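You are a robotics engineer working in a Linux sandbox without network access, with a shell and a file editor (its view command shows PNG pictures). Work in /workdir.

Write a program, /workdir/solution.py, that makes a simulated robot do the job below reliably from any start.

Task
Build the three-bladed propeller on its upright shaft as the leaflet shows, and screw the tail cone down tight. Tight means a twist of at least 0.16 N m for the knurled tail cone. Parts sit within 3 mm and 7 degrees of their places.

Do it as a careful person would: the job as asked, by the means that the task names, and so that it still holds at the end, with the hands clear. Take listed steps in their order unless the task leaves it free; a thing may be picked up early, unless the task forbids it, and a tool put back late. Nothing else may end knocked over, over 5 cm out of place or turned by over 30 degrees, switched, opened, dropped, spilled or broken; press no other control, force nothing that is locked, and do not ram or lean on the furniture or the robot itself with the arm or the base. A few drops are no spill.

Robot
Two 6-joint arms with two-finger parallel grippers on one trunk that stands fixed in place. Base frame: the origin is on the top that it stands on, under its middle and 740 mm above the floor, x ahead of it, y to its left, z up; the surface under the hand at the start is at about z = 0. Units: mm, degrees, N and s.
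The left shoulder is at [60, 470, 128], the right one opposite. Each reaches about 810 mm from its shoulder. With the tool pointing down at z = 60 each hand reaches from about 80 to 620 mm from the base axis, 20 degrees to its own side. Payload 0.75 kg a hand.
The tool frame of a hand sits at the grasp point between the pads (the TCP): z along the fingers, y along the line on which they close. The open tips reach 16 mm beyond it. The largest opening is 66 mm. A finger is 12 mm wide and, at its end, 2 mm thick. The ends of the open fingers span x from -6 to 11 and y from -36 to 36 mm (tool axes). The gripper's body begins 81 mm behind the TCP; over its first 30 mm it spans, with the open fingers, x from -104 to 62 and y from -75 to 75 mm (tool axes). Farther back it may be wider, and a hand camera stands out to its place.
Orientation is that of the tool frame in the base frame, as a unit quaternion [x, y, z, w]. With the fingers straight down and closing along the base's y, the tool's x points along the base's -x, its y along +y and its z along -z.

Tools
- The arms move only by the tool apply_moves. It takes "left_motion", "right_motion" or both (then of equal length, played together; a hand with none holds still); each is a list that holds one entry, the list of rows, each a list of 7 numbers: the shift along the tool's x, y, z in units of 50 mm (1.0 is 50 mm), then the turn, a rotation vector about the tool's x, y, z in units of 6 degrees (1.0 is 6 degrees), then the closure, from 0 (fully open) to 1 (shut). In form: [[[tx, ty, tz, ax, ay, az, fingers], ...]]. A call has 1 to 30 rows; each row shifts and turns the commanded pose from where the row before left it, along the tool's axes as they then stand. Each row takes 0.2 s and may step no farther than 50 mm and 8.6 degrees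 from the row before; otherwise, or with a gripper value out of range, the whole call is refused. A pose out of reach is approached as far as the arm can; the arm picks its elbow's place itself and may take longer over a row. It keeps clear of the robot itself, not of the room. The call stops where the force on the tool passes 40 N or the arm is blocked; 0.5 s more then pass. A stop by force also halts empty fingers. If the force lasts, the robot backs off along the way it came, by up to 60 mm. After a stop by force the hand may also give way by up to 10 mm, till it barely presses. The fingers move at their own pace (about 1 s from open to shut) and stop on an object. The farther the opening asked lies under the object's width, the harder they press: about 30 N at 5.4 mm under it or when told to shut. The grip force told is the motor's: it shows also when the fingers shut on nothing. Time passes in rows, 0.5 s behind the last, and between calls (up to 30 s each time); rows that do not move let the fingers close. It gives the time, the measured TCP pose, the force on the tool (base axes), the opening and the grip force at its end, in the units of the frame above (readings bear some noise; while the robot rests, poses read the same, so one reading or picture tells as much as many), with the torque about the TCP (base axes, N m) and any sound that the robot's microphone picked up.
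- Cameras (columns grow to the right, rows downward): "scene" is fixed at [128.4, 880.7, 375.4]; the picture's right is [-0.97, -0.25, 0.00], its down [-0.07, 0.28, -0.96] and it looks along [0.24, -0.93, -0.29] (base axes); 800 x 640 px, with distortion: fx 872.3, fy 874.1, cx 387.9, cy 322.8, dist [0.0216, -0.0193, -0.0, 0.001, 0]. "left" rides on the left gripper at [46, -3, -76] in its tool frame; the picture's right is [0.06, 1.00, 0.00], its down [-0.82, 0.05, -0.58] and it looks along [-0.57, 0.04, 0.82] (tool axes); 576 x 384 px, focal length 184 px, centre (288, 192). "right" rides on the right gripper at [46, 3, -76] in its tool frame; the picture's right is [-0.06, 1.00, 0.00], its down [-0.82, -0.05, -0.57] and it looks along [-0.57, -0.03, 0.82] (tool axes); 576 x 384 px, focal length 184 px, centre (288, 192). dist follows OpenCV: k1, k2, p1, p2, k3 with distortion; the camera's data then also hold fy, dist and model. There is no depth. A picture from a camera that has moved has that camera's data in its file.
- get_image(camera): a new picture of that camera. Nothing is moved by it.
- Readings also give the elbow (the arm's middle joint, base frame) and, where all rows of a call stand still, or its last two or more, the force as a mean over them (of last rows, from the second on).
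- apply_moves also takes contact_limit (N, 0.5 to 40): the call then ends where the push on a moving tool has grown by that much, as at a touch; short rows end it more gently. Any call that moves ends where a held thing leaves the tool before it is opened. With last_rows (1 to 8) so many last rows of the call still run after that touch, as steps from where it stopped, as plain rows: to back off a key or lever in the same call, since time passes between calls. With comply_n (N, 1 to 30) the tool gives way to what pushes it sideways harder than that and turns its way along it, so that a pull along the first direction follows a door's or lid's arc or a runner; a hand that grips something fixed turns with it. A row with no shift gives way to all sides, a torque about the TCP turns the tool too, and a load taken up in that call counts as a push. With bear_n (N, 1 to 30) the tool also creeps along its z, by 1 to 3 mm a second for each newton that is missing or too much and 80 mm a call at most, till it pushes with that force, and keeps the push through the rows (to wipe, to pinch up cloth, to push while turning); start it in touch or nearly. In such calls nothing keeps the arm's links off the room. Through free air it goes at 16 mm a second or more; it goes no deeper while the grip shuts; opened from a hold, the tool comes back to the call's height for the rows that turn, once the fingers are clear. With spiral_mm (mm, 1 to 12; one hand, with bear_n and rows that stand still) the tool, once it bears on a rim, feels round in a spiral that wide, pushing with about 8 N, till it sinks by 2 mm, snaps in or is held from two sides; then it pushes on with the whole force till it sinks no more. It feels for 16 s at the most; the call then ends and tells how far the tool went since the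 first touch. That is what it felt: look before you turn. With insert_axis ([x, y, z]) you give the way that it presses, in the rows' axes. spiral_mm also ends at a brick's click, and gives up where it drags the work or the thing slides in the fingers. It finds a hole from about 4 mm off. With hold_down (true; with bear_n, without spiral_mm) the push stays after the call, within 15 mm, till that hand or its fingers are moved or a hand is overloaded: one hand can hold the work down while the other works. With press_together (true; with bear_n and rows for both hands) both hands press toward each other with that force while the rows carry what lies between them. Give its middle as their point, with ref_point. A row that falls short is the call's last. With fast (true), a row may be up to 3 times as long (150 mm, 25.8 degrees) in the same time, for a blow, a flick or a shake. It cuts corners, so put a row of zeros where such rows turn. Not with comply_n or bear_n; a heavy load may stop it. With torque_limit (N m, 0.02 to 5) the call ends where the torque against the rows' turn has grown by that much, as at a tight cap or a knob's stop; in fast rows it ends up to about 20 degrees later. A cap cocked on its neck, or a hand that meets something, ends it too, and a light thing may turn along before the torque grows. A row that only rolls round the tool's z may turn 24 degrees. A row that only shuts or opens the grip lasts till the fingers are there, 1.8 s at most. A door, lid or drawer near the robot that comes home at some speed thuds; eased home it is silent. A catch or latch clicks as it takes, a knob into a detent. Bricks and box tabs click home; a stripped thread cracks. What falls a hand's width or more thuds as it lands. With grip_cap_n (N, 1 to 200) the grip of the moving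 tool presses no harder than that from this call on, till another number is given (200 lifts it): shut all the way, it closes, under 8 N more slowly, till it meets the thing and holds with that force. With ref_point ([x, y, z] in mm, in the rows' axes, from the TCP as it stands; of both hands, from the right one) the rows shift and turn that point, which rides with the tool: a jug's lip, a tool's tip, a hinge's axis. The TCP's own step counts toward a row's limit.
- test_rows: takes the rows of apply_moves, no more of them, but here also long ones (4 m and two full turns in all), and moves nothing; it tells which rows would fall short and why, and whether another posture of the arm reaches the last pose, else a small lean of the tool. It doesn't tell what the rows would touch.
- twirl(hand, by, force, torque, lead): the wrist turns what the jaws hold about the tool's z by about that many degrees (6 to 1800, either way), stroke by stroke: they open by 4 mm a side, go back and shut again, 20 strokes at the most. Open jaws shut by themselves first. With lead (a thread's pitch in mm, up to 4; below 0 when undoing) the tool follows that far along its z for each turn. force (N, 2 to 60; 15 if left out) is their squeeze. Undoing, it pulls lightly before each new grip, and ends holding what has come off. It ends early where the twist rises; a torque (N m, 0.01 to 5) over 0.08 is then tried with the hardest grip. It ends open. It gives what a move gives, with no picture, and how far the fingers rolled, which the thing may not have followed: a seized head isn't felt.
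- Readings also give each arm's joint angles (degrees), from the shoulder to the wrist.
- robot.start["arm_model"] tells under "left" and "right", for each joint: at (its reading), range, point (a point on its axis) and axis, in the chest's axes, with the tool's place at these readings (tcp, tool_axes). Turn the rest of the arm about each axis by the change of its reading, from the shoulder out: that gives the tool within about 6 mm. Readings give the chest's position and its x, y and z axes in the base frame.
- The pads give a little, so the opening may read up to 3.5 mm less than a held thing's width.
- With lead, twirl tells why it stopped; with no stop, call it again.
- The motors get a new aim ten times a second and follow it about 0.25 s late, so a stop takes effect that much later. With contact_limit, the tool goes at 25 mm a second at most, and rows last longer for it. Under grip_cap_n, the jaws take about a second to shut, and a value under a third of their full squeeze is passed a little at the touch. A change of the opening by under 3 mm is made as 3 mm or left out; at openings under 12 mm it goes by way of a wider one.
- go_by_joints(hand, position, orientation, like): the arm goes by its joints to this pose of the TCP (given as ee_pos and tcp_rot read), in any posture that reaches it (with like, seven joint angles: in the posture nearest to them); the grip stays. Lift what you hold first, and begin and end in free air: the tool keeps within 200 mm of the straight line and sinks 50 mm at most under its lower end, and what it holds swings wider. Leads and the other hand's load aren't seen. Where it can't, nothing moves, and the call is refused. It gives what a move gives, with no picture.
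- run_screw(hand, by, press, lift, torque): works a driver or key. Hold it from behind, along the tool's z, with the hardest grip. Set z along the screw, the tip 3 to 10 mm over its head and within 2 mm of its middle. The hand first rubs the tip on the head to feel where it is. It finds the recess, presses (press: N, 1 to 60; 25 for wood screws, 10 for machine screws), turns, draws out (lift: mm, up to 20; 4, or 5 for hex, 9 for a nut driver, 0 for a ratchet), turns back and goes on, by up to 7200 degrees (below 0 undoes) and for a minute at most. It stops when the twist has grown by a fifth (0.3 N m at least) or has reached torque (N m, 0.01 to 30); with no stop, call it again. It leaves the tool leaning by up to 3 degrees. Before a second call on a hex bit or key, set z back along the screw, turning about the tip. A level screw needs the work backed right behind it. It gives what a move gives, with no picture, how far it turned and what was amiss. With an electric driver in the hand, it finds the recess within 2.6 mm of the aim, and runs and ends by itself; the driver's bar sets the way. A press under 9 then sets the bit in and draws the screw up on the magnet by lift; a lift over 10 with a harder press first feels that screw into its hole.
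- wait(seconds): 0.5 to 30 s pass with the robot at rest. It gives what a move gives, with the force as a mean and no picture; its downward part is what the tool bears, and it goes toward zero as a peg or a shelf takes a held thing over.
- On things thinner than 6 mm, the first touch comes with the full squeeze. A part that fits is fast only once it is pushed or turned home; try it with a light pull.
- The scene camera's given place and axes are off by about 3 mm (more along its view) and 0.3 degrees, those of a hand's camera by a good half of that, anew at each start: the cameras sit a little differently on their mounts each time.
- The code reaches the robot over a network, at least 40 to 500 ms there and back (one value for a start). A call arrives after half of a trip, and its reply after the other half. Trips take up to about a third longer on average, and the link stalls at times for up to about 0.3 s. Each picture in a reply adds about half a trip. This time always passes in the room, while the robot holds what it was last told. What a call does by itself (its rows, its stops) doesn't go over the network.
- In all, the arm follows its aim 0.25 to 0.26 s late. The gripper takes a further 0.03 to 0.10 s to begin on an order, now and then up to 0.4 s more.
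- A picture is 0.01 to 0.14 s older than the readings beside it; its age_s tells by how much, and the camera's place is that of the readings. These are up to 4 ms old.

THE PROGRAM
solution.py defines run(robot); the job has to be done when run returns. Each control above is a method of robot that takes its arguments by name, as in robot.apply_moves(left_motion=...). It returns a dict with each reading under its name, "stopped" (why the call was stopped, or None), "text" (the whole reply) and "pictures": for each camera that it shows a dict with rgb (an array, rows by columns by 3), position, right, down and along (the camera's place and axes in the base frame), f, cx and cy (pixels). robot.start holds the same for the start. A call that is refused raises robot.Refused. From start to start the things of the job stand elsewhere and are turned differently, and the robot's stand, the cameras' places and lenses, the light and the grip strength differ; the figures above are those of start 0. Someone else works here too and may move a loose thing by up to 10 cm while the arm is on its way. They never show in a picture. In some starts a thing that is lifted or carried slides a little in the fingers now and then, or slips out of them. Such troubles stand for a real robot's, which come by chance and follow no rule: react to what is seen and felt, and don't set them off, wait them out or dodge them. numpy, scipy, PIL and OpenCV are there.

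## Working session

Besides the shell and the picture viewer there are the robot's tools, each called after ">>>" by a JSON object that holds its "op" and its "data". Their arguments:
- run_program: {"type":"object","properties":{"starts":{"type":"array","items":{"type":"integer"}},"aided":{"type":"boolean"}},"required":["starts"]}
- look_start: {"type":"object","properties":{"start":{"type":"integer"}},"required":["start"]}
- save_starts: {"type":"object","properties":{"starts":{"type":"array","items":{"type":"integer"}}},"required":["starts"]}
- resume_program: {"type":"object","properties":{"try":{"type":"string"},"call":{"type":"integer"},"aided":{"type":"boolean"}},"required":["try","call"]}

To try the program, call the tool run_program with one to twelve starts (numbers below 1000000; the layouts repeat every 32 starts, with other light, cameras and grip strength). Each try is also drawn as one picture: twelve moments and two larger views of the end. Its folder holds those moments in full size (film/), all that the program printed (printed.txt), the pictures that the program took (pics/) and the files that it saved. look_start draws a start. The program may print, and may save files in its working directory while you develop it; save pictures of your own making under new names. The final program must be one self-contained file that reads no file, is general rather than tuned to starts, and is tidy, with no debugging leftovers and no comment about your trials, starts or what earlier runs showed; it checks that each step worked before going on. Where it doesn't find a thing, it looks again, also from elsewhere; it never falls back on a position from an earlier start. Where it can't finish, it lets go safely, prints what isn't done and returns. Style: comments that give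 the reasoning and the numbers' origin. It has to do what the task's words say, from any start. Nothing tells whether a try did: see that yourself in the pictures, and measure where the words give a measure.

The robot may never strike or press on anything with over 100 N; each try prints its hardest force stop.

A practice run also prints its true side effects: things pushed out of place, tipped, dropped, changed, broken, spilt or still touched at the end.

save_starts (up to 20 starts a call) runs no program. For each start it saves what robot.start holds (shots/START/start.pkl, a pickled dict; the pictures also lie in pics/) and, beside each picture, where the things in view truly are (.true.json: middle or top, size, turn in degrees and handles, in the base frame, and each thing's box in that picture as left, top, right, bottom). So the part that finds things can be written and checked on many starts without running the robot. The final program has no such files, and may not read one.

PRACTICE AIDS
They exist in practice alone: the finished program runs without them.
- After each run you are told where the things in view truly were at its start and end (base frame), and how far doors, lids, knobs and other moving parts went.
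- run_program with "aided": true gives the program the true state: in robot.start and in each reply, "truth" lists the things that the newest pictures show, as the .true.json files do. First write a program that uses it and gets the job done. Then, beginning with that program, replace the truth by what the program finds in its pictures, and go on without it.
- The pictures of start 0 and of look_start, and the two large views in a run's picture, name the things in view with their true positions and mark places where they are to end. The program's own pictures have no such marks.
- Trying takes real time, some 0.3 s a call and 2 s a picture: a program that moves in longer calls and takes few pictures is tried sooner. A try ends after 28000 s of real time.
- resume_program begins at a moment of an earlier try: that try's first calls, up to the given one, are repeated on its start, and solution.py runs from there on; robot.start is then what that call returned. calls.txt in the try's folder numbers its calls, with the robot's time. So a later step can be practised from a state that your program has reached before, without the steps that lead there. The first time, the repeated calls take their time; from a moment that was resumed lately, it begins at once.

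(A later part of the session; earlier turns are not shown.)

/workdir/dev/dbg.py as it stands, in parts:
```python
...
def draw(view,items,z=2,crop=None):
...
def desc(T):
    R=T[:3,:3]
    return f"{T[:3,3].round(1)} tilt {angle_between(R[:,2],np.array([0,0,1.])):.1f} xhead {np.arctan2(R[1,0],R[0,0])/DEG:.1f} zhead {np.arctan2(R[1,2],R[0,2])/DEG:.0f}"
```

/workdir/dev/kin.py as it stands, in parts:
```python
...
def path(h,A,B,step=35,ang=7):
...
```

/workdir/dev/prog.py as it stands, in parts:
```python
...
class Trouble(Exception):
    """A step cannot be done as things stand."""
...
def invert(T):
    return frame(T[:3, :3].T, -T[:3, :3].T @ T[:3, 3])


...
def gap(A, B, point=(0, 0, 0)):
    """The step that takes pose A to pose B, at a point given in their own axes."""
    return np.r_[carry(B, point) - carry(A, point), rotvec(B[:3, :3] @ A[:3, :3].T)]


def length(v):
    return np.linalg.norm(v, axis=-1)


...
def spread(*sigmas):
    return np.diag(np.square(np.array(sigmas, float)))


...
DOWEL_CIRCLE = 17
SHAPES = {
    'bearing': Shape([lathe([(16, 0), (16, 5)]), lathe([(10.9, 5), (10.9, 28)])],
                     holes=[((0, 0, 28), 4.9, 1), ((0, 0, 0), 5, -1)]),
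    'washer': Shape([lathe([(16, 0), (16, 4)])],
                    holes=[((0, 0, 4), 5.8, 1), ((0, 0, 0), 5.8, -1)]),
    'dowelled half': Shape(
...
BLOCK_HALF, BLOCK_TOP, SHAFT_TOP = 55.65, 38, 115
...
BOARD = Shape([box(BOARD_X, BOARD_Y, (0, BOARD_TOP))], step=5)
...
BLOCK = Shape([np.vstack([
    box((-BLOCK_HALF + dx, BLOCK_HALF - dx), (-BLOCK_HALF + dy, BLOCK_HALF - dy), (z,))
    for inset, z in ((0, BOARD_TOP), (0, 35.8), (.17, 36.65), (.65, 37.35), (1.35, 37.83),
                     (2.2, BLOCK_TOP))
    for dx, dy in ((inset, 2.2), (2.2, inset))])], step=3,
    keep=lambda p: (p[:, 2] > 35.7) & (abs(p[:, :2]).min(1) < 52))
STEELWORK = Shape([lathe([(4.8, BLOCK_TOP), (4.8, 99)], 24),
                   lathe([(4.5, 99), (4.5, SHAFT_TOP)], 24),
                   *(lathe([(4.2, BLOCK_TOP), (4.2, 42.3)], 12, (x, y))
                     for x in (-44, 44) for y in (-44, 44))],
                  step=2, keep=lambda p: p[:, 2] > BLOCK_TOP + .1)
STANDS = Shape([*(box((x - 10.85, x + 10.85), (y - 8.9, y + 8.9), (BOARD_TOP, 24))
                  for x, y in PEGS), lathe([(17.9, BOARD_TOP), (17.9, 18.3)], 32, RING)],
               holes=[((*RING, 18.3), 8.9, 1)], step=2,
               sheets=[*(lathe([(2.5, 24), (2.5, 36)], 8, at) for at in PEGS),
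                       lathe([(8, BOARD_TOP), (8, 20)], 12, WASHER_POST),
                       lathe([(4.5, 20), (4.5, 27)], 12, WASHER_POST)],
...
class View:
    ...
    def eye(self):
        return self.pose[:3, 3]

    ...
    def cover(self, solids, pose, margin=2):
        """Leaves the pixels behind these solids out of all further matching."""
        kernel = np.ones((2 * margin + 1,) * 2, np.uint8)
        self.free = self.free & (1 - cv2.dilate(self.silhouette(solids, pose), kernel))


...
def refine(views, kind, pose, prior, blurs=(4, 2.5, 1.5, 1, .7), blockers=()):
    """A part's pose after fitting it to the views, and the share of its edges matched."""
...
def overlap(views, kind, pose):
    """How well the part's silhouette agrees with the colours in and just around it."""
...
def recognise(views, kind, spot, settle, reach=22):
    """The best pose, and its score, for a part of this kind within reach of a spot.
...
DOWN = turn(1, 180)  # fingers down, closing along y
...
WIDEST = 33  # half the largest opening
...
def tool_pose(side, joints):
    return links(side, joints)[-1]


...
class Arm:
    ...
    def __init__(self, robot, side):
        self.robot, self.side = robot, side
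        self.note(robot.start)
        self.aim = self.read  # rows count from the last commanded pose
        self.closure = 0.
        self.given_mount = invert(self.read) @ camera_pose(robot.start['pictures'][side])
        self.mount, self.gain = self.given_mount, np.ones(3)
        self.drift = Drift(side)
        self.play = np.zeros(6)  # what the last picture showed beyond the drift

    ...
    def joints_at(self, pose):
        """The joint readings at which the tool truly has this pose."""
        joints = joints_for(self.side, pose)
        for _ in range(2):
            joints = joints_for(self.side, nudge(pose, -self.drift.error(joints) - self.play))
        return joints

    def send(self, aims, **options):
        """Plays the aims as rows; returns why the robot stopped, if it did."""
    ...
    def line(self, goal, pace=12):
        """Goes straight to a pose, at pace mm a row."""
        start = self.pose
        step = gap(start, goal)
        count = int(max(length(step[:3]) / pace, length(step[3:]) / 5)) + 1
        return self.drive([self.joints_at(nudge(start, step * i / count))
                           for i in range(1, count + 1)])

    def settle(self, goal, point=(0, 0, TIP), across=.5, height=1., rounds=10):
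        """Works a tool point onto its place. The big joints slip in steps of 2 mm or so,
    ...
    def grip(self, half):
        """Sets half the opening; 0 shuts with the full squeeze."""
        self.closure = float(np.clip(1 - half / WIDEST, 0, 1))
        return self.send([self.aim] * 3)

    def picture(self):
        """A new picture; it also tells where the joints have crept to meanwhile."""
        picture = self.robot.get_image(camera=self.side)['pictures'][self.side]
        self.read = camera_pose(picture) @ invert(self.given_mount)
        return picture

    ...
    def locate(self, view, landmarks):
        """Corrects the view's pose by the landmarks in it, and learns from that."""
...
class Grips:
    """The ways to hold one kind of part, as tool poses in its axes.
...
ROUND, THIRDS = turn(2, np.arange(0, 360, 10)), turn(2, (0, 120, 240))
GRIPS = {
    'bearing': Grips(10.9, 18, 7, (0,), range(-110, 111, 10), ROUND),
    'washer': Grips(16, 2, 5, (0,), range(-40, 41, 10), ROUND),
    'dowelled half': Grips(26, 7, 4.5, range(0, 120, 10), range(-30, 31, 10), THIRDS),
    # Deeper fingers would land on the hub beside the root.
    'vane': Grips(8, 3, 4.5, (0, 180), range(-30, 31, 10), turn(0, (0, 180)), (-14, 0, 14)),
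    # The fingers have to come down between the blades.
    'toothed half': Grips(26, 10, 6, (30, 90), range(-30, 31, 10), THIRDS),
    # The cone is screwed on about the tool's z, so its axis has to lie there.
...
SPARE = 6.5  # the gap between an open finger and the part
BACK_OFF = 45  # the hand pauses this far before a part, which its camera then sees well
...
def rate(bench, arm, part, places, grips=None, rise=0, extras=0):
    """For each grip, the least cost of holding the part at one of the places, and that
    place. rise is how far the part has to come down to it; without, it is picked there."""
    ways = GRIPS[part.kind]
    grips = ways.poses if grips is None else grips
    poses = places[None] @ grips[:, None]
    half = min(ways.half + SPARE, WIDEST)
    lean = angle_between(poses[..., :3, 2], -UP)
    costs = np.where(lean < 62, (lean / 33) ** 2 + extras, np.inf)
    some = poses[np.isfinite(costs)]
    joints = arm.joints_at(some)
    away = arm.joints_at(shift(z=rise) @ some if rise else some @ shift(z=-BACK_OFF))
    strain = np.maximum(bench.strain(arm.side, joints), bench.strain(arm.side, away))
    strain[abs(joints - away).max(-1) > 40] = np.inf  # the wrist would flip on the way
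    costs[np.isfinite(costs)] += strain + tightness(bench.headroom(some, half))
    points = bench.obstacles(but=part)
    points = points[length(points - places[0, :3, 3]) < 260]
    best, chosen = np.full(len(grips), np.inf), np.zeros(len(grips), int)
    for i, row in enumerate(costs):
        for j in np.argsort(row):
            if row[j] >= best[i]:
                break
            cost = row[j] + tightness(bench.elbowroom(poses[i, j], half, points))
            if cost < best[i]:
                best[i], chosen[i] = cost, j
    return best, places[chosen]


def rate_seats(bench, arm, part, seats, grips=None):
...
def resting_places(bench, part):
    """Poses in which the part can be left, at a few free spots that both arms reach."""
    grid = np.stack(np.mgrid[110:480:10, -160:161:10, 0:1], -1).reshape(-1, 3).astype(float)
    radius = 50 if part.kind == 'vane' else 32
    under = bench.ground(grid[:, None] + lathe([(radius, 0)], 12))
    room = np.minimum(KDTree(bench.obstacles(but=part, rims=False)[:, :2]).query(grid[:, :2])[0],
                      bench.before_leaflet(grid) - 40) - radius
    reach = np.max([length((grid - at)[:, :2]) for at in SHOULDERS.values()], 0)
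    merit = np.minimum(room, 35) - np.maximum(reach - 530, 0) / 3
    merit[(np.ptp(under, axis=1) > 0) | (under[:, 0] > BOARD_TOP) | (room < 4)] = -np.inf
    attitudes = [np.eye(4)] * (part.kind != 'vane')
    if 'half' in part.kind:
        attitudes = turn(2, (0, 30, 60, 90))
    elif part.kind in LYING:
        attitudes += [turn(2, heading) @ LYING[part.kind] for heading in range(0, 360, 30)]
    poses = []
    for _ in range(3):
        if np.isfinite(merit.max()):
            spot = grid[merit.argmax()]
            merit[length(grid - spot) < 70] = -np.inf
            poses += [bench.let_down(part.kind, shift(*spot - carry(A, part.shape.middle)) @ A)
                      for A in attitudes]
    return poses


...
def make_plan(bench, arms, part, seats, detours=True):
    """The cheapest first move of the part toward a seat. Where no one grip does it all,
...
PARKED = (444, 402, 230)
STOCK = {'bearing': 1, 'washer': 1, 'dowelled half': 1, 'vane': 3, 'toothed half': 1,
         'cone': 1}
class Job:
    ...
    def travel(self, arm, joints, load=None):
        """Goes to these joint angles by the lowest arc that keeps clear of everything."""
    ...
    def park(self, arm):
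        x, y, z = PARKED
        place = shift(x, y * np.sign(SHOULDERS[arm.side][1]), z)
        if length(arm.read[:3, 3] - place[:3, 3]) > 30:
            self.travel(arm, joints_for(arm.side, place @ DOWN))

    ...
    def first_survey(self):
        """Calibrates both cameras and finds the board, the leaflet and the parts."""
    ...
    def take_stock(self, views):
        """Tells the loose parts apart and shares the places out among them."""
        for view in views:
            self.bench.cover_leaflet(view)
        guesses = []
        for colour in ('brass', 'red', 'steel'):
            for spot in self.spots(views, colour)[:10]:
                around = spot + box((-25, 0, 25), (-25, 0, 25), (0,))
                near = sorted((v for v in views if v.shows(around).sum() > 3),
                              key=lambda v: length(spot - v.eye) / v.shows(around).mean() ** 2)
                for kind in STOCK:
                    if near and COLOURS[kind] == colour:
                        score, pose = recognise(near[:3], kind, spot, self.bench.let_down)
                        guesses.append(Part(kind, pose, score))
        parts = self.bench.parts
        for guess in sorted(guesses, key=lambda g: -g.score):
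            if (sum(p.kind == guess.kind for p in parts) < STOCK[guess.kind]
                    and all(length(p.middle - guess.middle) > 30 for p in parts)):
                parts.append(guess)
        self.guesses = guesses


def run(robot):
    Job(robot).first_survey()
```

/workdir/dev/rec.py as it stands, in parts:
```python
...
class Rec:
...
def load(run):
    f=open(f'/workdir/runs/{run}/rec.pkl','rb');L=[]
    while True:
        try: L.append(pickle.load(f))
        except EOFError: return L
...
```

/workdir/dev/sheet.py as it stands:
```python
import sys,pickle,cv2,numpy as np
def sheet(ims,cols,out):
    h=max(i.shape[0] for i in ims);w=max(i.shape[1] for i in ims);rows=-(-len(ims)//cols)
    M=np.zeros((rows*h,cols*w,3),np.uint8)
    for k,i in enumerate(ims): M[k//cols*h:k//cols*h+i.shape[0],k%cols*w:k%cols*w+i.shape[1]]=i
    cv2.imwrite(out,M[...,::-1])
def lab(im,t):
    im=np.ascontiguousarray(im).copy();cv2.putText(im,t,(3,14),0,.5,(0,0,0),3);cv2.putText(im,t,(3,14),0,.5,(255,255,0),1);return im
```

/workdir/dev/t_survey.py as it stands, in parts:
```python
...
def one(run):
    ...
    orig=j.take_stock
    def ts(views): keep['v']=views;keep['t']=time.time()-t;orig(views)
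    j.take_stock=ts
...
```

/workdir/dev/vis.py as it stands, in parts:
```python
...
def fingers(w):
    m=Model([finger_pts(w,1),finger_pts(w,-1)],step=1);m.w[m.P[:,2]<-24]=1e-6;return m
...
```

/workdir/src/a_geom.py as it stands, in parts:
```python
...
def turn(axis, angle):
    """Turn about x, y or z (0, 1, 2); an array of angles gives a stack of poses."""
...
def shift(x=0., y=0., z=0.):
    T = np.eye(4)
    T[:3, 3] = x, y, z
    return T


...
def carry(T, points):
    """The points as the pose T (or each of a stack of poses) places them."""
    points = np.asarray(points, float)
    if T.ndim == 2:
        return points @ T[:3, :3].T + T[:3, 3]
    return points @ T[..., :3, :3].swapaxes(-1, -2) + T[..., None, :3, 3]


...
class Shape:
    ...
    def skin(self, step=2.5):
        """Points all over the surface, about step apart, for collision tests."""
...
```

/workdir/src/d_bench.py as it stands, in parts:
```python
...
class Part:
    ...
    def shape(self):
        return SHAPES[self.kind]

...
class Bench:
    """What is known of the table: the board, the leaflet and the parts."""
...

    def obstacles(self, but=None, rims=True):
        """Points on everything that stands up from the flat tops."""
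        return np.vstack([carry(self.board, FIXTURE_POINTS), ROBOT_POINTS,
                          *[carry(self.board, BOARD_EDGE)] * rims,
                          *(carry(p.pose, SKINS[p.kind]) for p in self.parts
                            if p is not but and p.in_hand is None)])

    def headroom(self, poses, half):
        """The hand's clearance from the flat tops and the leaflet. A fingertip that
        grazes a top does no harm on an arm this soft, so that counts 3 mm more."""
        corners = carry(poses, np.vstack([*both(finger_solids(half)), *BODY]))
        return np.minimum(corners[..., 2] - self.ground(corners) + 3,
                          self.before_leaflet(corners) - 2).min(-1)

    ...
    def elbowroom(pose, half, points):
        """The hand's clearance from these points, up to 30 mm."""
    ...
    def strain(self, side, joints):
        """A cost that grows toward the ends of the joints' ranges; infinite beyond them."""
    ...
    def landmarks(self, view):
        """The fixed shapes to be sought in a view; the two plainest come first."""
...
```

```bash
cd /workdir/dev; python3 - <<'E'
from dbg import *
hub=np.eye(4);V=[turn(2,s)@shift(17,0,14.8) for s in (0,120,240)]
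fine=SHAPES['vane'].skin(1.)
pts=np.vstack([carry(v,fine) for v in V])
for tip in (2,4,6,8):
  for half in (26,29):
    print('tip',tip,'half',half,np.array([Bench.elbowroom(shift(z=12)@shift(z=tip)@turn(2,s)@DOWN@shift(-3.5,0,-16),half,pts) for s in range(0,60,5)]).round(1))
H=SHAPES['dowelled half'].skin(1.)
pts=np.vstack([carry(v,fine) for v in V[1:]]+[H,carry(shift(z=-70),STEELWORK.skin(1))])
for half in (8,10.5,14.5):
  for spin in (0,180):
    print('vane half',half,spin,np.array([Bench.elbowroom(V[0]@shift(z=3)@turn(2,spin)@turn(1,t)@DOWN@shift(-3.5,0,4.5-16),half,pts) for t in range(-40,41,10)]).round(1),
     'own',np.array([Bench.elbowroom(shift(z=3)@turn(2,spin)@turn(1,t)@DOWN@shift(-3.5,0,4.5-16),half,fine[fine[:,0]>10]) for t in range(-40,41,10)]).round(1))
E
```

```text
tip 2 half 26 [ 0.3  0.  -0.2 -0.6 -1.2 -1.4 -1.4 -1.5 -1.6 -1.6 -1.4 -1. ]
tip 2 half 29 [ 2.1  2.7  1.3 -0.2 -1.1 -1.4 -1.8 -1.6 -1.8 -1.8 -1.9 -1.4]
tip 4 half 26 [ 0.3  0.1 -0.2 -0.3 -0.9 -1.2 -1.4 -1.1 -1.3 -1.3 -1.3 -0.3]
tip 4 half 29 [ 2.7  2.8  2.2  0.5 -0.7 -1.2 -1.3 -1.5 -1.4 -1.4 -1.4 -0.7]
tip 6 half 26 [ 0.3 -0.  -0.2 -0.3 -0.3 -0.6 -0.6 -0.8 -0.8 -0.7 -0.5 -0.3]
tip 6 half 29 [ 2.8  2.8  2.5  1.4  0.  -0.7 -0.9 -1.  -1.2 -1.2 -1.  -0.1]
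tip 8 half 26 [ 0.5 -0.2 -0.4 -0.4 -0.2  0.1  0.2  0.1 -0.3 -0.5 -0.5 -0.3]
tip 8 half 29 [ 2.8  2.7  2.5  2.2  1.2  0.4 -0.1 -0.7 -0.6 -0.6 -0.7  0.7]
vane half 8 0 [0.3 0.6 0.8 1.4 2.3 1.4 0.8 0.5 0.3] own [ 3.6  4.1  4.2  3.9  3.1  2.7  2.2  1.1 -0.8]
vane half 8 180 [ 0.4  0.5  0.8  1.4  2.3  1.4  0.9  0.4 -2.1] own [1.  2.2 2.8 3.4 4.3 4.5 3.9 4.1 3.4]
vane half 10.5 0 [0.3 0.6 0.7 1.4 2.3 1.4 0.7 0.5 0.3] own [ 4.8  5.   5.1  4.8  4.6  4.1  3.3  2.2 -0.1]
vane half 10.5 180 [ 0.4  0.5  0.7  1.4  2.3  1.4  0.8  0.4 -1.6] own [2.  3.5 4.3 4.8 5.1 5.2 5.2 5.  4.8]
vane half 14.5 0 [0.3 0.5 0.9 1.3 2.3 1.4 0.7 0.4 0.3] own [7.4 7.6 7.5 7.3 7.1 6.6 5.4 3.8 1.3]
vane half 14.5 180 [ 0.3  0.4  0.7  1.4  2.3  1.4  0.9  0.5 -0.6] own [3.7 5.5 6.6 7.2 7.6 7.2 7.5 7.6 7.4]
```

```bash
cd /workdir && python3 - <<'E'
s=open('src/d_plan.py').read()
s=s.replace("Grips(26, 10, 6, (30, 90),","Grips(26, 10, 6, (2, 62),")
s=s.replace("points = bench.obstacles(but=part)\n    points = points[length","points = bench.obstacles(but=[part, *(p for p in bench.parts if p.fitted and rise > 0)])\n    points = points[length")
s=s.replace("bench.obstacles(but=part, rims=False)","bench.obstacles([part], rims=False)")
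open('src/d_plan.py','w').write(s)
s=open('src/d_bench.py').read()
s=s.replace("def obstacles(self, but=None, rims=True)","def obstacles(self, but=(), rims=True)").replace("if p is not but and","if p not in but and")
open('src/d_bench.py','w').write(s)
s=open('src/e_job.py').read()
s=s[:s.index("\n\ndef run(robot)")]+"\n"
s=s.replace("        self.guesses = guesses\n","        return guesses\n")
open('src/e_job.py','w').write(s)
s=open('dev/t_survey.py').read()
s=s.replace("keep['t']=time.time()-t;orig(views)","keep['t']=time.time()-t;j.guesses=orig(views)")
open('dev/t_survey.py','w').write(s)
E
cat > src/f_work.py <<'E'
    def look(self, arm):
        """A picture that also corrects the hand's pose."""
        view = arm.view(arm.picture())
        free, tool = view.free, view.pose @ invert(arm.mount)
        for part in self.bench.parts:
            if part.in_hand is None or part is arm.load:
                view.cover(part.shape.solids,
                           part.pose if part.in_hand is None else tool @ part.in_hand, 3)
        view.located = arm.locate(view, self.bench.landmarks(view))
        view.free = free
        return view

    def sight(self, part, views):
        """Measures anew how a loose part lies."""
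        kind = part.kind
        pose, share = refine(views, kind, part.pose, spread(2, 2, 2, 6, 6, 6))
        score, pose = max([(share + .5 * overlap(views, kind, pose), pose),
                           recognise(views, kind, part.middle, self.bench.let_down)],
                          key=lambda result: result[0])
        if score < .55:
            raise Trouble(f'the {kind} is not where it was')
        part.pose, part.score = pose, score

    def gauge(self, arm, view, prior):
        """Measures how the held part sits in the fingers."""
        part, pose = arm.load, view.pose
        view.pose = arm.mount
        part.in_hand, share = refine([view], part.kind, part.in_hand, prior)
        view.pose = pose
        return share

    # -- taking and leaving parts

    def seats(self, kind):
        """The poses in which the next part of this kind may go on the shaft."""
        hub = self.bench.board @ shift(z=SEAT_HEIGHTS['dowelled half']) @ turn(2, -90)
        fitted = [p for p in self.bench.parts if p.fitted]
        hub = next((p.pose for p in fitted if p.kind == 'dowelled half'), hub)
        seat = shift(z=SEAT_HEIGHTS[kind] - hub[2, 3]) @ hub
        if kind != 'vane':
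            return [seat]
        return [s for s in seat @ THIRDS @ shift(DOWEL_CIRCLE)
                if all(length((s - p.pose)[:3, 3]) > 10 for p in fitted if p.kind == kind)]

    def pick(self, plan):
        """Takes a loose part; returns the plan as it stands after a closer look."""
        arm, part = plan.arm, plan.part
        half = min(GRIPS[part.kind].half + SPARE, WIDEST)
        for other in self.arms:
            if other is not arm:
                self.park(other)
        arm.grip(WIDEST)
        hover = plan.pose @ plan.grip @ shift(z=-BACK_OFF)
        asides = np.array([hover @ shift(0, y, -25) for y in (-65, 65)])
        points = self.bench.obstacles()
        costs = self.bench.strain(arm.side, arm.joints_at(asides)) - np.minimum(
            self.bench.headroom(asides, WIDEST),
            [self.bench.elbowroom(T, WIDEST, points) for T in asides]) / 3
        views = []
        for pose in (asides[costs.argmin()], hover):
            self.travel(arm, arm.joints_at(pose))
            views.insert(0, self.look(arm))
        self.sight(part, views)
        plan = make_plan(self.bench, [arm], part, self.seats(part.kind)) if plan.rest is None else plan
        goal = plan.pose @ plan.grip
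        part.pose = plan.pose
        arm.grip(half)
        self.travel(arm, arm.joints_at(goal @ shift(z=-22)))
        self.look(arm)
        arm.line(goal @ shift(z=-2), 6)
        arm.settle(goal, across=1, height=1.2)
        view = self.look(arm)
        arm.grip(0)
        part.in_hand, arm.load = invert(arm.pose) @ part.pose, part
        self.look(arm)
        arm.line(shift(z=35) @ arm.pose, 8)
        self.gauge(arm, self.look(arm), spread(2, 1, 2, 4, 6, 4))
        return plan


E
sed -i "s/^STOCK = {/SEAT_HEIGHTS = {'bearing': 38, 'washer': 66, 'dowelled half': 70, 'vane': 84.8,\n                'toothed half': 82, 'cone': 102}\nSTOCK = {/" src/e_job.py
sed -i "s/        self.closure = 0\.$/        self.closure, self.load = 0., None/" src/c_arm.py
cat > dev/harness.py <<'E'
import sys,os,json,pickle,time,traceback,glob
from rec import *
import prog,dbg
from dbg import *
R=None;J=None;PICS=[]
def log(*a): print(f"[{R.n} {R.last.get('time_s',0):.0f}s]",*a)
def checkpoint(j,tag=''):
    r=j.robot;j.robot=None
    for a in j.arms:a.robot=None
    pickle.dump(j,open(f'ck_{R.base+R.n}.pkl','wb'));j.robot=r
    for a in j.arms:a.robot=r
    log('CHECKPOINT',R.base+R.n,tag)
def shot(view,label,items=None,centre=None,h=70,z=3):
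    j=J;arm=view.arm;tool=view.pose@invert(arm.mount)
    if items is None:
        items=[(s,j.bench.board,(255,0,255)) for s in (BOARD,BLOCK,STEELWORK,STANDS)]+[(p.shape,p.pose if p.in_hand is None else tool@p.in_hand,(0,255,255)) for p in j.bench.parts if p.in_hand is None or p is arm.load]
    c=carry(tool,(3,0,24)) if centre is None else centre
    os.makedirs('v',exist_ok=True)
    cv2.imwrite(f'v/{view.n:04d}_{label}.png',lab(draw(view,items,z,(c,h)),f'{view.n} {label}')[...,::-1])
def wrap(cls,name,after):
    f=getattr(cls,name)
    def g(*a,**k):
        r=f(*a,**k);after(r,*a,**k);return r
    setattr(cls,name,g)
def aview(v,arm,p): v.arm=arm;v.n=R.base+R.n
wrap(Arm,'view',aview)
def alook(v,j,arm): log('look',arm.side,v.located,'play',arm.play,'half',arm.half);shot(v,'look')
wrap(Job,'look',alook)
wrap(Job,'sight',lambda r,j,p,vs:(log('sight',p.kind,f'{p.score:.2f}',desc(p.pose)),[shot(v,'sight',centre=p.middle,h=50,z=4) for v in vs]))
wrap(Job,'gauge',lambda r,j,arm,v,*a:(log('gauge',f'{r:.2f}',desc(DOWN@arm.load.in_hand)),shot(v,'gauge')))
wrap(Arm,'settle',lambda r,arm,goal,point=(0,0,16),*a,**k:log('settle',r,gap(arm.pose,goal,point)))
wrap(Arm,'line',lambda r,arm,goal,*a,**k:log('line',r,gap(arm.pose,goal)))
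wrap(Arm,'grip',lambda r,arm,half:log('grip',arm.side,half,'->',arm.half,R.last[arm.side+'_grasp_force']))
wrap(Job,'travel',lambda r,j,arm,q,*a,**k:(r or abs(arm.joints-q).max()>2.5) and log('travel',arm.side,r,arm.joints-q))
def run(robot):
    global R,J
    R=Rec(robot);R.base=0;out=sys.stdout;sys.stdout=open('log.txt','w',buffering=1);t=time.time()
    import exp
    try:
        if robot.start.get('time_s',0)>0 or 'scene' not in robot.start.get('pictures',{}):
            run_,n=open('/workdir/dev/resume.txt').read().split();R.base=int(n)
            J=pickle.load(open(f'/workdir/runs/{run_}/ck_{n}.pkl','rb'));J.robot=R
            for a in J.arms:a.robot=R
        else: J=Job(R)
        exp.main(J,R)
    except Exception: traceback.print_exc(file=sys.stdout);traceback.print_exc(limit=-2,file=out)
    log('wall',time.time()-t,'robot',R.wall)
E
cat > dev/exp.py <<'E'
from harness import *
import harness
def main(j,R):
    if not j.bench.parts: j.first_survey();j.arms[0].grip(33);checkpoint(j,'surveyed')
    kind='bearing'
    pl=min((make_plan(j.bench,j.arms,p,j.seats(kind)) for p in j.bench.parts if p.kind==kind and not p.fitted),key=lambda p:p.cost)
    pl=j.pick(pl);arm,part=pl.arm,pl.part
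    c,places=rate_seats(j.bench,arm,part,j.seats(kind),invert(part.in_hand)[None]);seat=places[0]
    entry=shift(z=SHAFT_TOP-seat[2,3])@seat
    j.travel(arm,arm.joints_at(shift(z=18)@entry@invert(part.in_hand)),part)
    for up in (None,4,4):
        if up:
            goal=shift(z=up)@entry@invert(part.in_hand)
            arm.settle(goal,part.in_hand[:3,3],.3,1.5)
        j.gauge(arm,j.look(arm),spread(1,.5,1,2,3,2))
        log('miss',gap(arm.pose@part.in_hand,entry))
    arm.send([arm.aim]);checkpoint(j,'above')
    q=arm.joints
    for k in range(1,7):
        arm.send([tool_pose(arm.side,q+(0,.5*k,0,0,0,0))]*2)
        log('down',k,gap(arm.pose@part.in_hand,entry),R.last[arm.side+'_wrist_force'],arm.joints-q)
    j.gauge(arm,j.look(arm),spread(1,.5,1,2,3,2))
E
./build.sh dev; python3 -c "
import sys;sys.path.insert(0,'dev');import exp"
```

```text
(no output)
```

>>> {"op": "run_program", "data": {"starts": [0,7]}}

```text
start 0: the program ran to its end; ended at 141 s after 87 calls; force stops 0; side effects: lp bush is still touched; picture: runs/010_start0/film.png
truly, at the start (base frame, mm): flanged stern bearing middle [229.0, 179.0, 26.0], turned 163.0 degrees; red thrust washer middle [270.0, 280.0, 22.0], turned -90.0 degrees; dowelled hub half middle [429.0, 113.0, 23.0], turned 1.0 degrees; propeller vane middle [163.0, -8.0, 6.0], turned -92.0 degrees; propeller vane middle [345.0, -100.0, 18.0], turned -172.0 degrees; propeller vane middle [463.0, -75.0, 17.0], turned 67.0 degrees; toothed hub half middle [360.0, 290.0, 22.0], turned -90.0 degrees; knurled tail cone middle [460.0, 302.0, 26.0], turned 39.0 degrees; blue shaft block middle [320.0, 75.0, 64.0], turned -90.0 degrees; propeller board middle [345.0, 75.0, 18.0], turned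 -90.0 degrees; propeller leaflet middle [620.0, 134.0, 133.0], turned -92.0 degrees; yellow duster middle [329.0, 556.0, 13.0], its own corners [[216.0, 480.0, 1.0], [433.0, 486.0, 1.0], [429.0, 641.0, 1.0], [228.0, 640.0, 1.0]], 40% lying open
truly, at the end (base frame, mm): flanged stern bearing middle [320.0, 75.0, 113.0], turned -66.0 degrees; red thrust washer middle [270.0, 280.0, 22.0], turned -90.0 degrees; dowelled hub half middle [429.0, 113.0, 23.0], turned 1.0 degrees; propeller vane middle [163.0, -8.0, 6.0], turned -92.0 degrees; propeller vane middle [345.0, -100.0, 18.0], turned -172.0 degrees; propeller vane middle [463.0, -75.0, 17.0], turned 67.0 degrees; toothed hub half middle [360.0, 290.0, 22.0], turned -90.0 degrees; knurled tail cone middle [460.0, 302.0, 26.0], turned 39.0 degrees; blue shaft block middle [320.0, 75.0, 64.0], turned -90.0 degrees; propeller board middle [345.0, 75.0, 18.0], turned -90.0 degrees; propeller leaflet middle [620.0, 134.0, 133.0], turned -92.0 degrees

start 7: the program ran to its end; ended at 147 s after 81 calls; force stops 0; side effects: lp block is still touched; picture: runs/010_start7/film.png
truly, at the start (base frame, mm): flanged stern bearing middle [349.0, 305.0, 26.0], turned -47.0 degrees; red thrust washer middle [270.0, 280.0, 22.0], turned -90.0 degrees; dowelled hub half middle [420.0, 119.0, 23.0], turned -2.0 degrees; propeller vane middle [204.0, -167.0, 13.0], turned -140.0 degrees; propeller vane middle [345.0, -118.0, 18.0], turned 75.0 degrees; propeller vane middle [347.0, -29.0, 18.0], turned -176.0 degrees; toothed hub half middle [485.0, 46.0, 18.0], turned -72.0 degrees; knurled tail cone middle [427.0, 256.0, 26.0], turned -65.0 degrees; blue shaft block middle [320.0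, 75.0, 64.0], turned -90.0 degrees; propeller board middle [345.0, 75.0, 18.0], turned -90.0 degrees; propeller leaflet middle [630.0, 63.0, 133.0], turned -90.0 degrees; yellow duster middle [328.0, 556.0, 13.0], its own corners [[216.0, 480.0, 1.0], [433.0, 486.0, 1.0], [429.0, 641.0, 1.0], [228.0, 640.0, 1.0]], 40% lying open
truly, at the end (base frame, mm): flanged stern bearing middle [362.0, 274.0, 26.0], turned -49.0 degrees; red thrust washer middle [270.0, 280.0, 22.0], turned -90.0 degrees; dowelled hub half middle [420.0, 119.0, 23.0], turned -2.0 degrees; propeller vane middle [204.0, -167.0, 13.0], turned -140.0 degrees; propeller vane middle [345.0, -118.0, 18.0], turned 75.0 degrees; propeller vane middle [347.0, -29.0, 18.0], turned -176.0 degrees; toothed hub half middle [485.0, 46.0, 17.0], turned -72.0 degrees; knurled tail cone middle [427.0, 256.0, 26.0], turned -65.0 degrees; blue shaft block middle [320.0, 75.0, 64.0], turned -90.0 degrees; propeller board middle [345.0, 75.0, 18.0], turned -90.0 degrees; propeller leaflet middle [630.0, 63.0, 133.0], turned -90.0 degrees
```

```bash
cd /workdir && cat runs/010_start0/log.txt; cat runs/010_start7/log.txt; cat > dev/vs.py <<'E'
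import sys,glob,cv2
from sheet import sheet
run=sys.argv[1];a,b=(int(sys.argv[2]),int(sys.argv[3])) if len(sys.argv)>3 else (0,9999)
pat=sys.argv[4] if len(sys.argv)>4 else ''
F=[f for f in sorted(glob.glob(f'/workdir/runs/{run}/v/*{pat}*.png')) if a<=int(f.split('/')[-1][:4])<=b]
if not pat: F=[f for f in F if not('look' in f and any(g!=f and g.split('/')[-1][:4]==f.split('/')[-1][:4] and 'gauge' in g for g in F))]
print(len(F));sheet([cv2.imread(f)[...,::-1] for f in F[:16]],4,'/workdir/pics/v.png')
E
python3 dev/vs.py 010_start0
```

```text
[1 1s] grip left 33 -> 33.05 0.0
[3 5s] grip right 33 -> 33.05 0.1
[31 61s] grip left 33 -> 33.05 0.2
[31 61s] CHECKPOINT 31 surveyed
[32 62s] grip left 33 -> 33.05 0.0
[34 0s] look left True play [-0.05 -0.01  0.07  0.01  0.01 -0.  ] half 33.05
[36 0s] look left True play [-0.05 -0.06  0.01  0.02  0.04 -0.01] half 33.05
[36 0s] sight bearing 1.12 [227.1 180.1  12.6] tilt 0.6 xhead 2.2 zhead 25
[37 72s] grip left 17.4 -> 17.5 0.0
[39 0s] look left True play [-0.07 -0.05  0.1   0.    0.02  0.02] half 17.5
[40 76s] line None [-0.99 -0.62 -0.28 -0.24  0.39  0.14]
[50 92s] settle False [-1.64 -0.79 -0.24  0.28 -0.   -0.08]
[51 0s] look left True play [-0.1  -0.03  0.11 -0.01  0.01 -0.  ] half 17.5
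[52 94s] grip left 0 -> 10.5 29.9
[53 0s] look left True play [-0.02  0.01 -0.02 -0.01 -0.   -0.01] half 10.5
[54 96s] line None [-0.74 -1.97  0.39 -0.42  0.32  0.07]
[55 0s] look left True play [ 0.2  -0.13 -0.08 -0.    0.01  0.01] half 10.5
[55 0s] gauge 0.72 [  0.1  -0.1 -28.2] tilt 1.1 xhead 0.1 zhead 60
[57 0s] look left True play [ 0.03 -0.19 -0.04  0.04  0.02 -0.01] half 10.5
[57 0s] gauge 0.71 [ -0.2   0.1 -27.5] tilt 1.0 xhead 0.1 zhead -167
[57 0s] miss [ -1.72  -1.49 -15.91  -0.94   2.07  -0.19]
[67 118s] settle False [-1.28 -0.73 -0.36 -1.48 -0.04 -0.03]
[68 0s] look left True play [ 0.03  0.04  0.01  0.04  0.03 -0.01] half 10.5
[68 0s] gauge 0.72 [ -0.5   0.  -27. ] tilt 1.3 xhead 0.2 zhead -174
[68 0s] miss [-1.25 -1.25 -4.92 -1.31  0.04 -0.02]
[78 134s] settle False [-0.67 -1.42  3.87 -1.3  -0.28 -0.01]
[79 0s] look left True play [-0.08 -0.06 -0.04  0.02  0.03 -0.01] half 10.5
[79 0s] gauge 0.74 [ -0.6   0.  -26.8] tilt 1.4 xhead 0.2 zhead -170
[79 0s] miss [-1.03 -1.7  -0.2  -1.37 -0.15  0.06]
[80 135s] CHECKPOINT 80 above
[81 136s] down 1 [-0.15 -0.96  1.13 -1.38  0.01  0.09] [3.1, -5.8, 5.5] [-0.11  0.06  0.12  0.16 -0.21 -0.12]
[82 137s] down 2 [ 0.13 -1.    4.42 -1.67 -0.15  0.21] [-1.5, 0.6, 0.8] [-0.15  0.38  0.25  0.19 -0.33 -0.05]
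[83 138s] down 3 [ 1.04 -1.04 10.3  -2.34 -0.79  0.22] [-7.6, 11.0, -4.8] [-0.16  1.21  0.09  0.02 -0.08 -0.04]
[84 139s] down 4 [ 0.93 -0.99 11.99 -2.44 -0.76  0.23] [-0.1, -2.1, 4.9] [-0.2   1.34  0.2   0.11 -0.25 -0.07]
[85 140s] down 5 [ 0.62 -0.79 13.68 -2.62 -0.95  0.37] [-8.5, 9.4, 1.3] [-0.16  1.68 -0.02  0.06 -0.12  0.12]
[86 141s] down 6 [ 0.43 -0.18 14.68 -2.62 -0.95  0.37] [-4.6, 3.0, 6.9] [-0.18  1.84 -0.09  0.05 -0.21  0.1 ]
[87 0s] look left True play [-0.    0.03  0.03  0.01  0.02 -0.02] half 10.5
[87 0s] gauge 0.76 [ -0.3   0.  -26.6] tilt 2.4 xhead 0.2 zhead -180
[87 0s] wall 114.62504243850708 robot 95.37343144416809
[1 1s] grip left 33 -> 33.05 0.0
[3 6s] grip right 33 -> 33.05 0.0
[31 65s] grip left 33 -> 33.05 0.0
[31 65s] CHECKPOINT 31 surveyed
[32 67s] grip left 33 -> 33.05 0.0
[34 0s] look left True play [ 0.03  0.02  0.09  0.01  0.02 -0.02] half 33.05
[36 0s] look left True play [-0.02  0.    0.02 -0.03  0.03 -0.02] half 33.05
[36 0s] sight bearing 1.14 [351.5 305.2  12.3] tilt 0.2 xhead 0.1 zhead -141
[37 74s] grip left 17.4 -> 17.45 0.1
[40 0s] look left True play [-0.35 -0.19  0.07  0.02 -0.11 -0.01] half 17.45
[41 86s] line None [2.13 0.55 0.07 0.27 0.11 0.02]
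[44 91s] settle True [ 0.51  0.72 -0.32  0.27  0.45  0.13]
[45 0s] look left True play [-0.2  -0.22 -0.01  0.03 -0.08 -0.01] half 17.45
[46 93s] grip left 0 -> 10.55 33.0
[47 0s] look left True play [-0.16 -0.11 -0.01  0.02 -0.07 -0.01] half 10.55
[48 96s] line None [ 0.21  0.34 -0.92  0.28  0.15  0.03]
[49 0s] look left True play [-0.06 -0.03  0.07  0.   -0.03  0.01] half 10.55
[49 0s] gauge 0.78 [ -1.6   0.  -28.1] tilt 0.7 xhead 0.1 zhead -125
[50 99s] travel left stopped in row 4 (left hand): the held thing left the tool; the commanded pose is now the measured one [ 18.87 -19.38  34.12   0.03 -19.41  74.33]
[51 0s] look left True play [-0.09 -0.15  0.04  0.   -0.01  0.01] half 0.0
[51 0s] gauge 0.03 [ -1.1  -0.1 -28. ] tilt 0.9 xhead 0.1 zhead -145
[51 0s] miss [ -45.84 -158.51   12.73    1.62    4.02   55.45]
[61 119s] settle False [-0.12 -3.31  5.42 16.43  2.38  0.23]
[62 0s] look left True play [-0.13 -0.28  0.09  0.02 -0.02 -0.01] half 0.0
[62 0s] gauge 0.10 [ -1.7  -0.  -28.1] tilt 0.6 xhead 0.1 zhead -122
[62 0s] miss [-0.46 -4.07  1.13 16.18  2.35  0.2 ]
[72 138s] settle False [-1.48 -1.69  3.48  8.85  4.65  0.16]
[73 0s] look left True play [-0.09 -0.2   0.08  0.04 -0.01  0.02] half 0.0
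[73 0s] gauge 0.08 [ -2.2   0.  -28.4] tilt 0.7 xhead 0.1 zhead -106
[73 0s] miss [-2.14 -3.07 -0.51  8.69  4.67  0.03]
[74 139s] CHECKPOINT 74 above
[75 140s] down 1 [-2.05 -2.5  -0.09  8.54  4.95  0.1 ] [-1.0, 2.2, 1.1] [-0.02  0.01  0.    0.25  0.01 -0.09]
[76 141s] down 2 [-2.14 -1.83  4.41  8.28  4.73  0.1 ] [-2.6, 3.0, 1.2] [-0.04  0.55  0.03  0.21 -0.22 -0.09]
[77 143s] down 3 [-1.99 -2.19  8.23  7.76  4.44  0.18] [-2.3, 3.3, 0.6] [-0.05  1.07 -0.06  0.26 -0.06 -0.05]
[78 144s] down 4 [-1.94 -2.77 11.85  7.4   4.15  0.09] [-2.8, 5.1, 4.6] [ 0.    1.46  0.01  0.21 -0.06 -0.06]
[79 145s] down 5 [-1.94 -2.77 11.85  7.4   4.15  0.09] [-5.9, 7.1, 4.3] [ 0.    1.46  0.01  0.21 -0.06 -0.06]
[80 146s] down 6 [-1.97 -2.76 11.95  7.23  4.    0.09] [-8.2, 12.6, 7.7] [ 0.02  1.64 -0.25  0.18  0.26 -0.04]
[81 0s] look left True play [-0.17 -0.11  0.05  0.03 -0.03 -0.  ] half 0.0
[81 0s] gauge 0.03 [ -2.3  -0.2 -28.4] tilt 0.3 xhead 0.1 zhead -127
[81 0s] wall 102.28607273101807 robot 85.29200625419617
12
```

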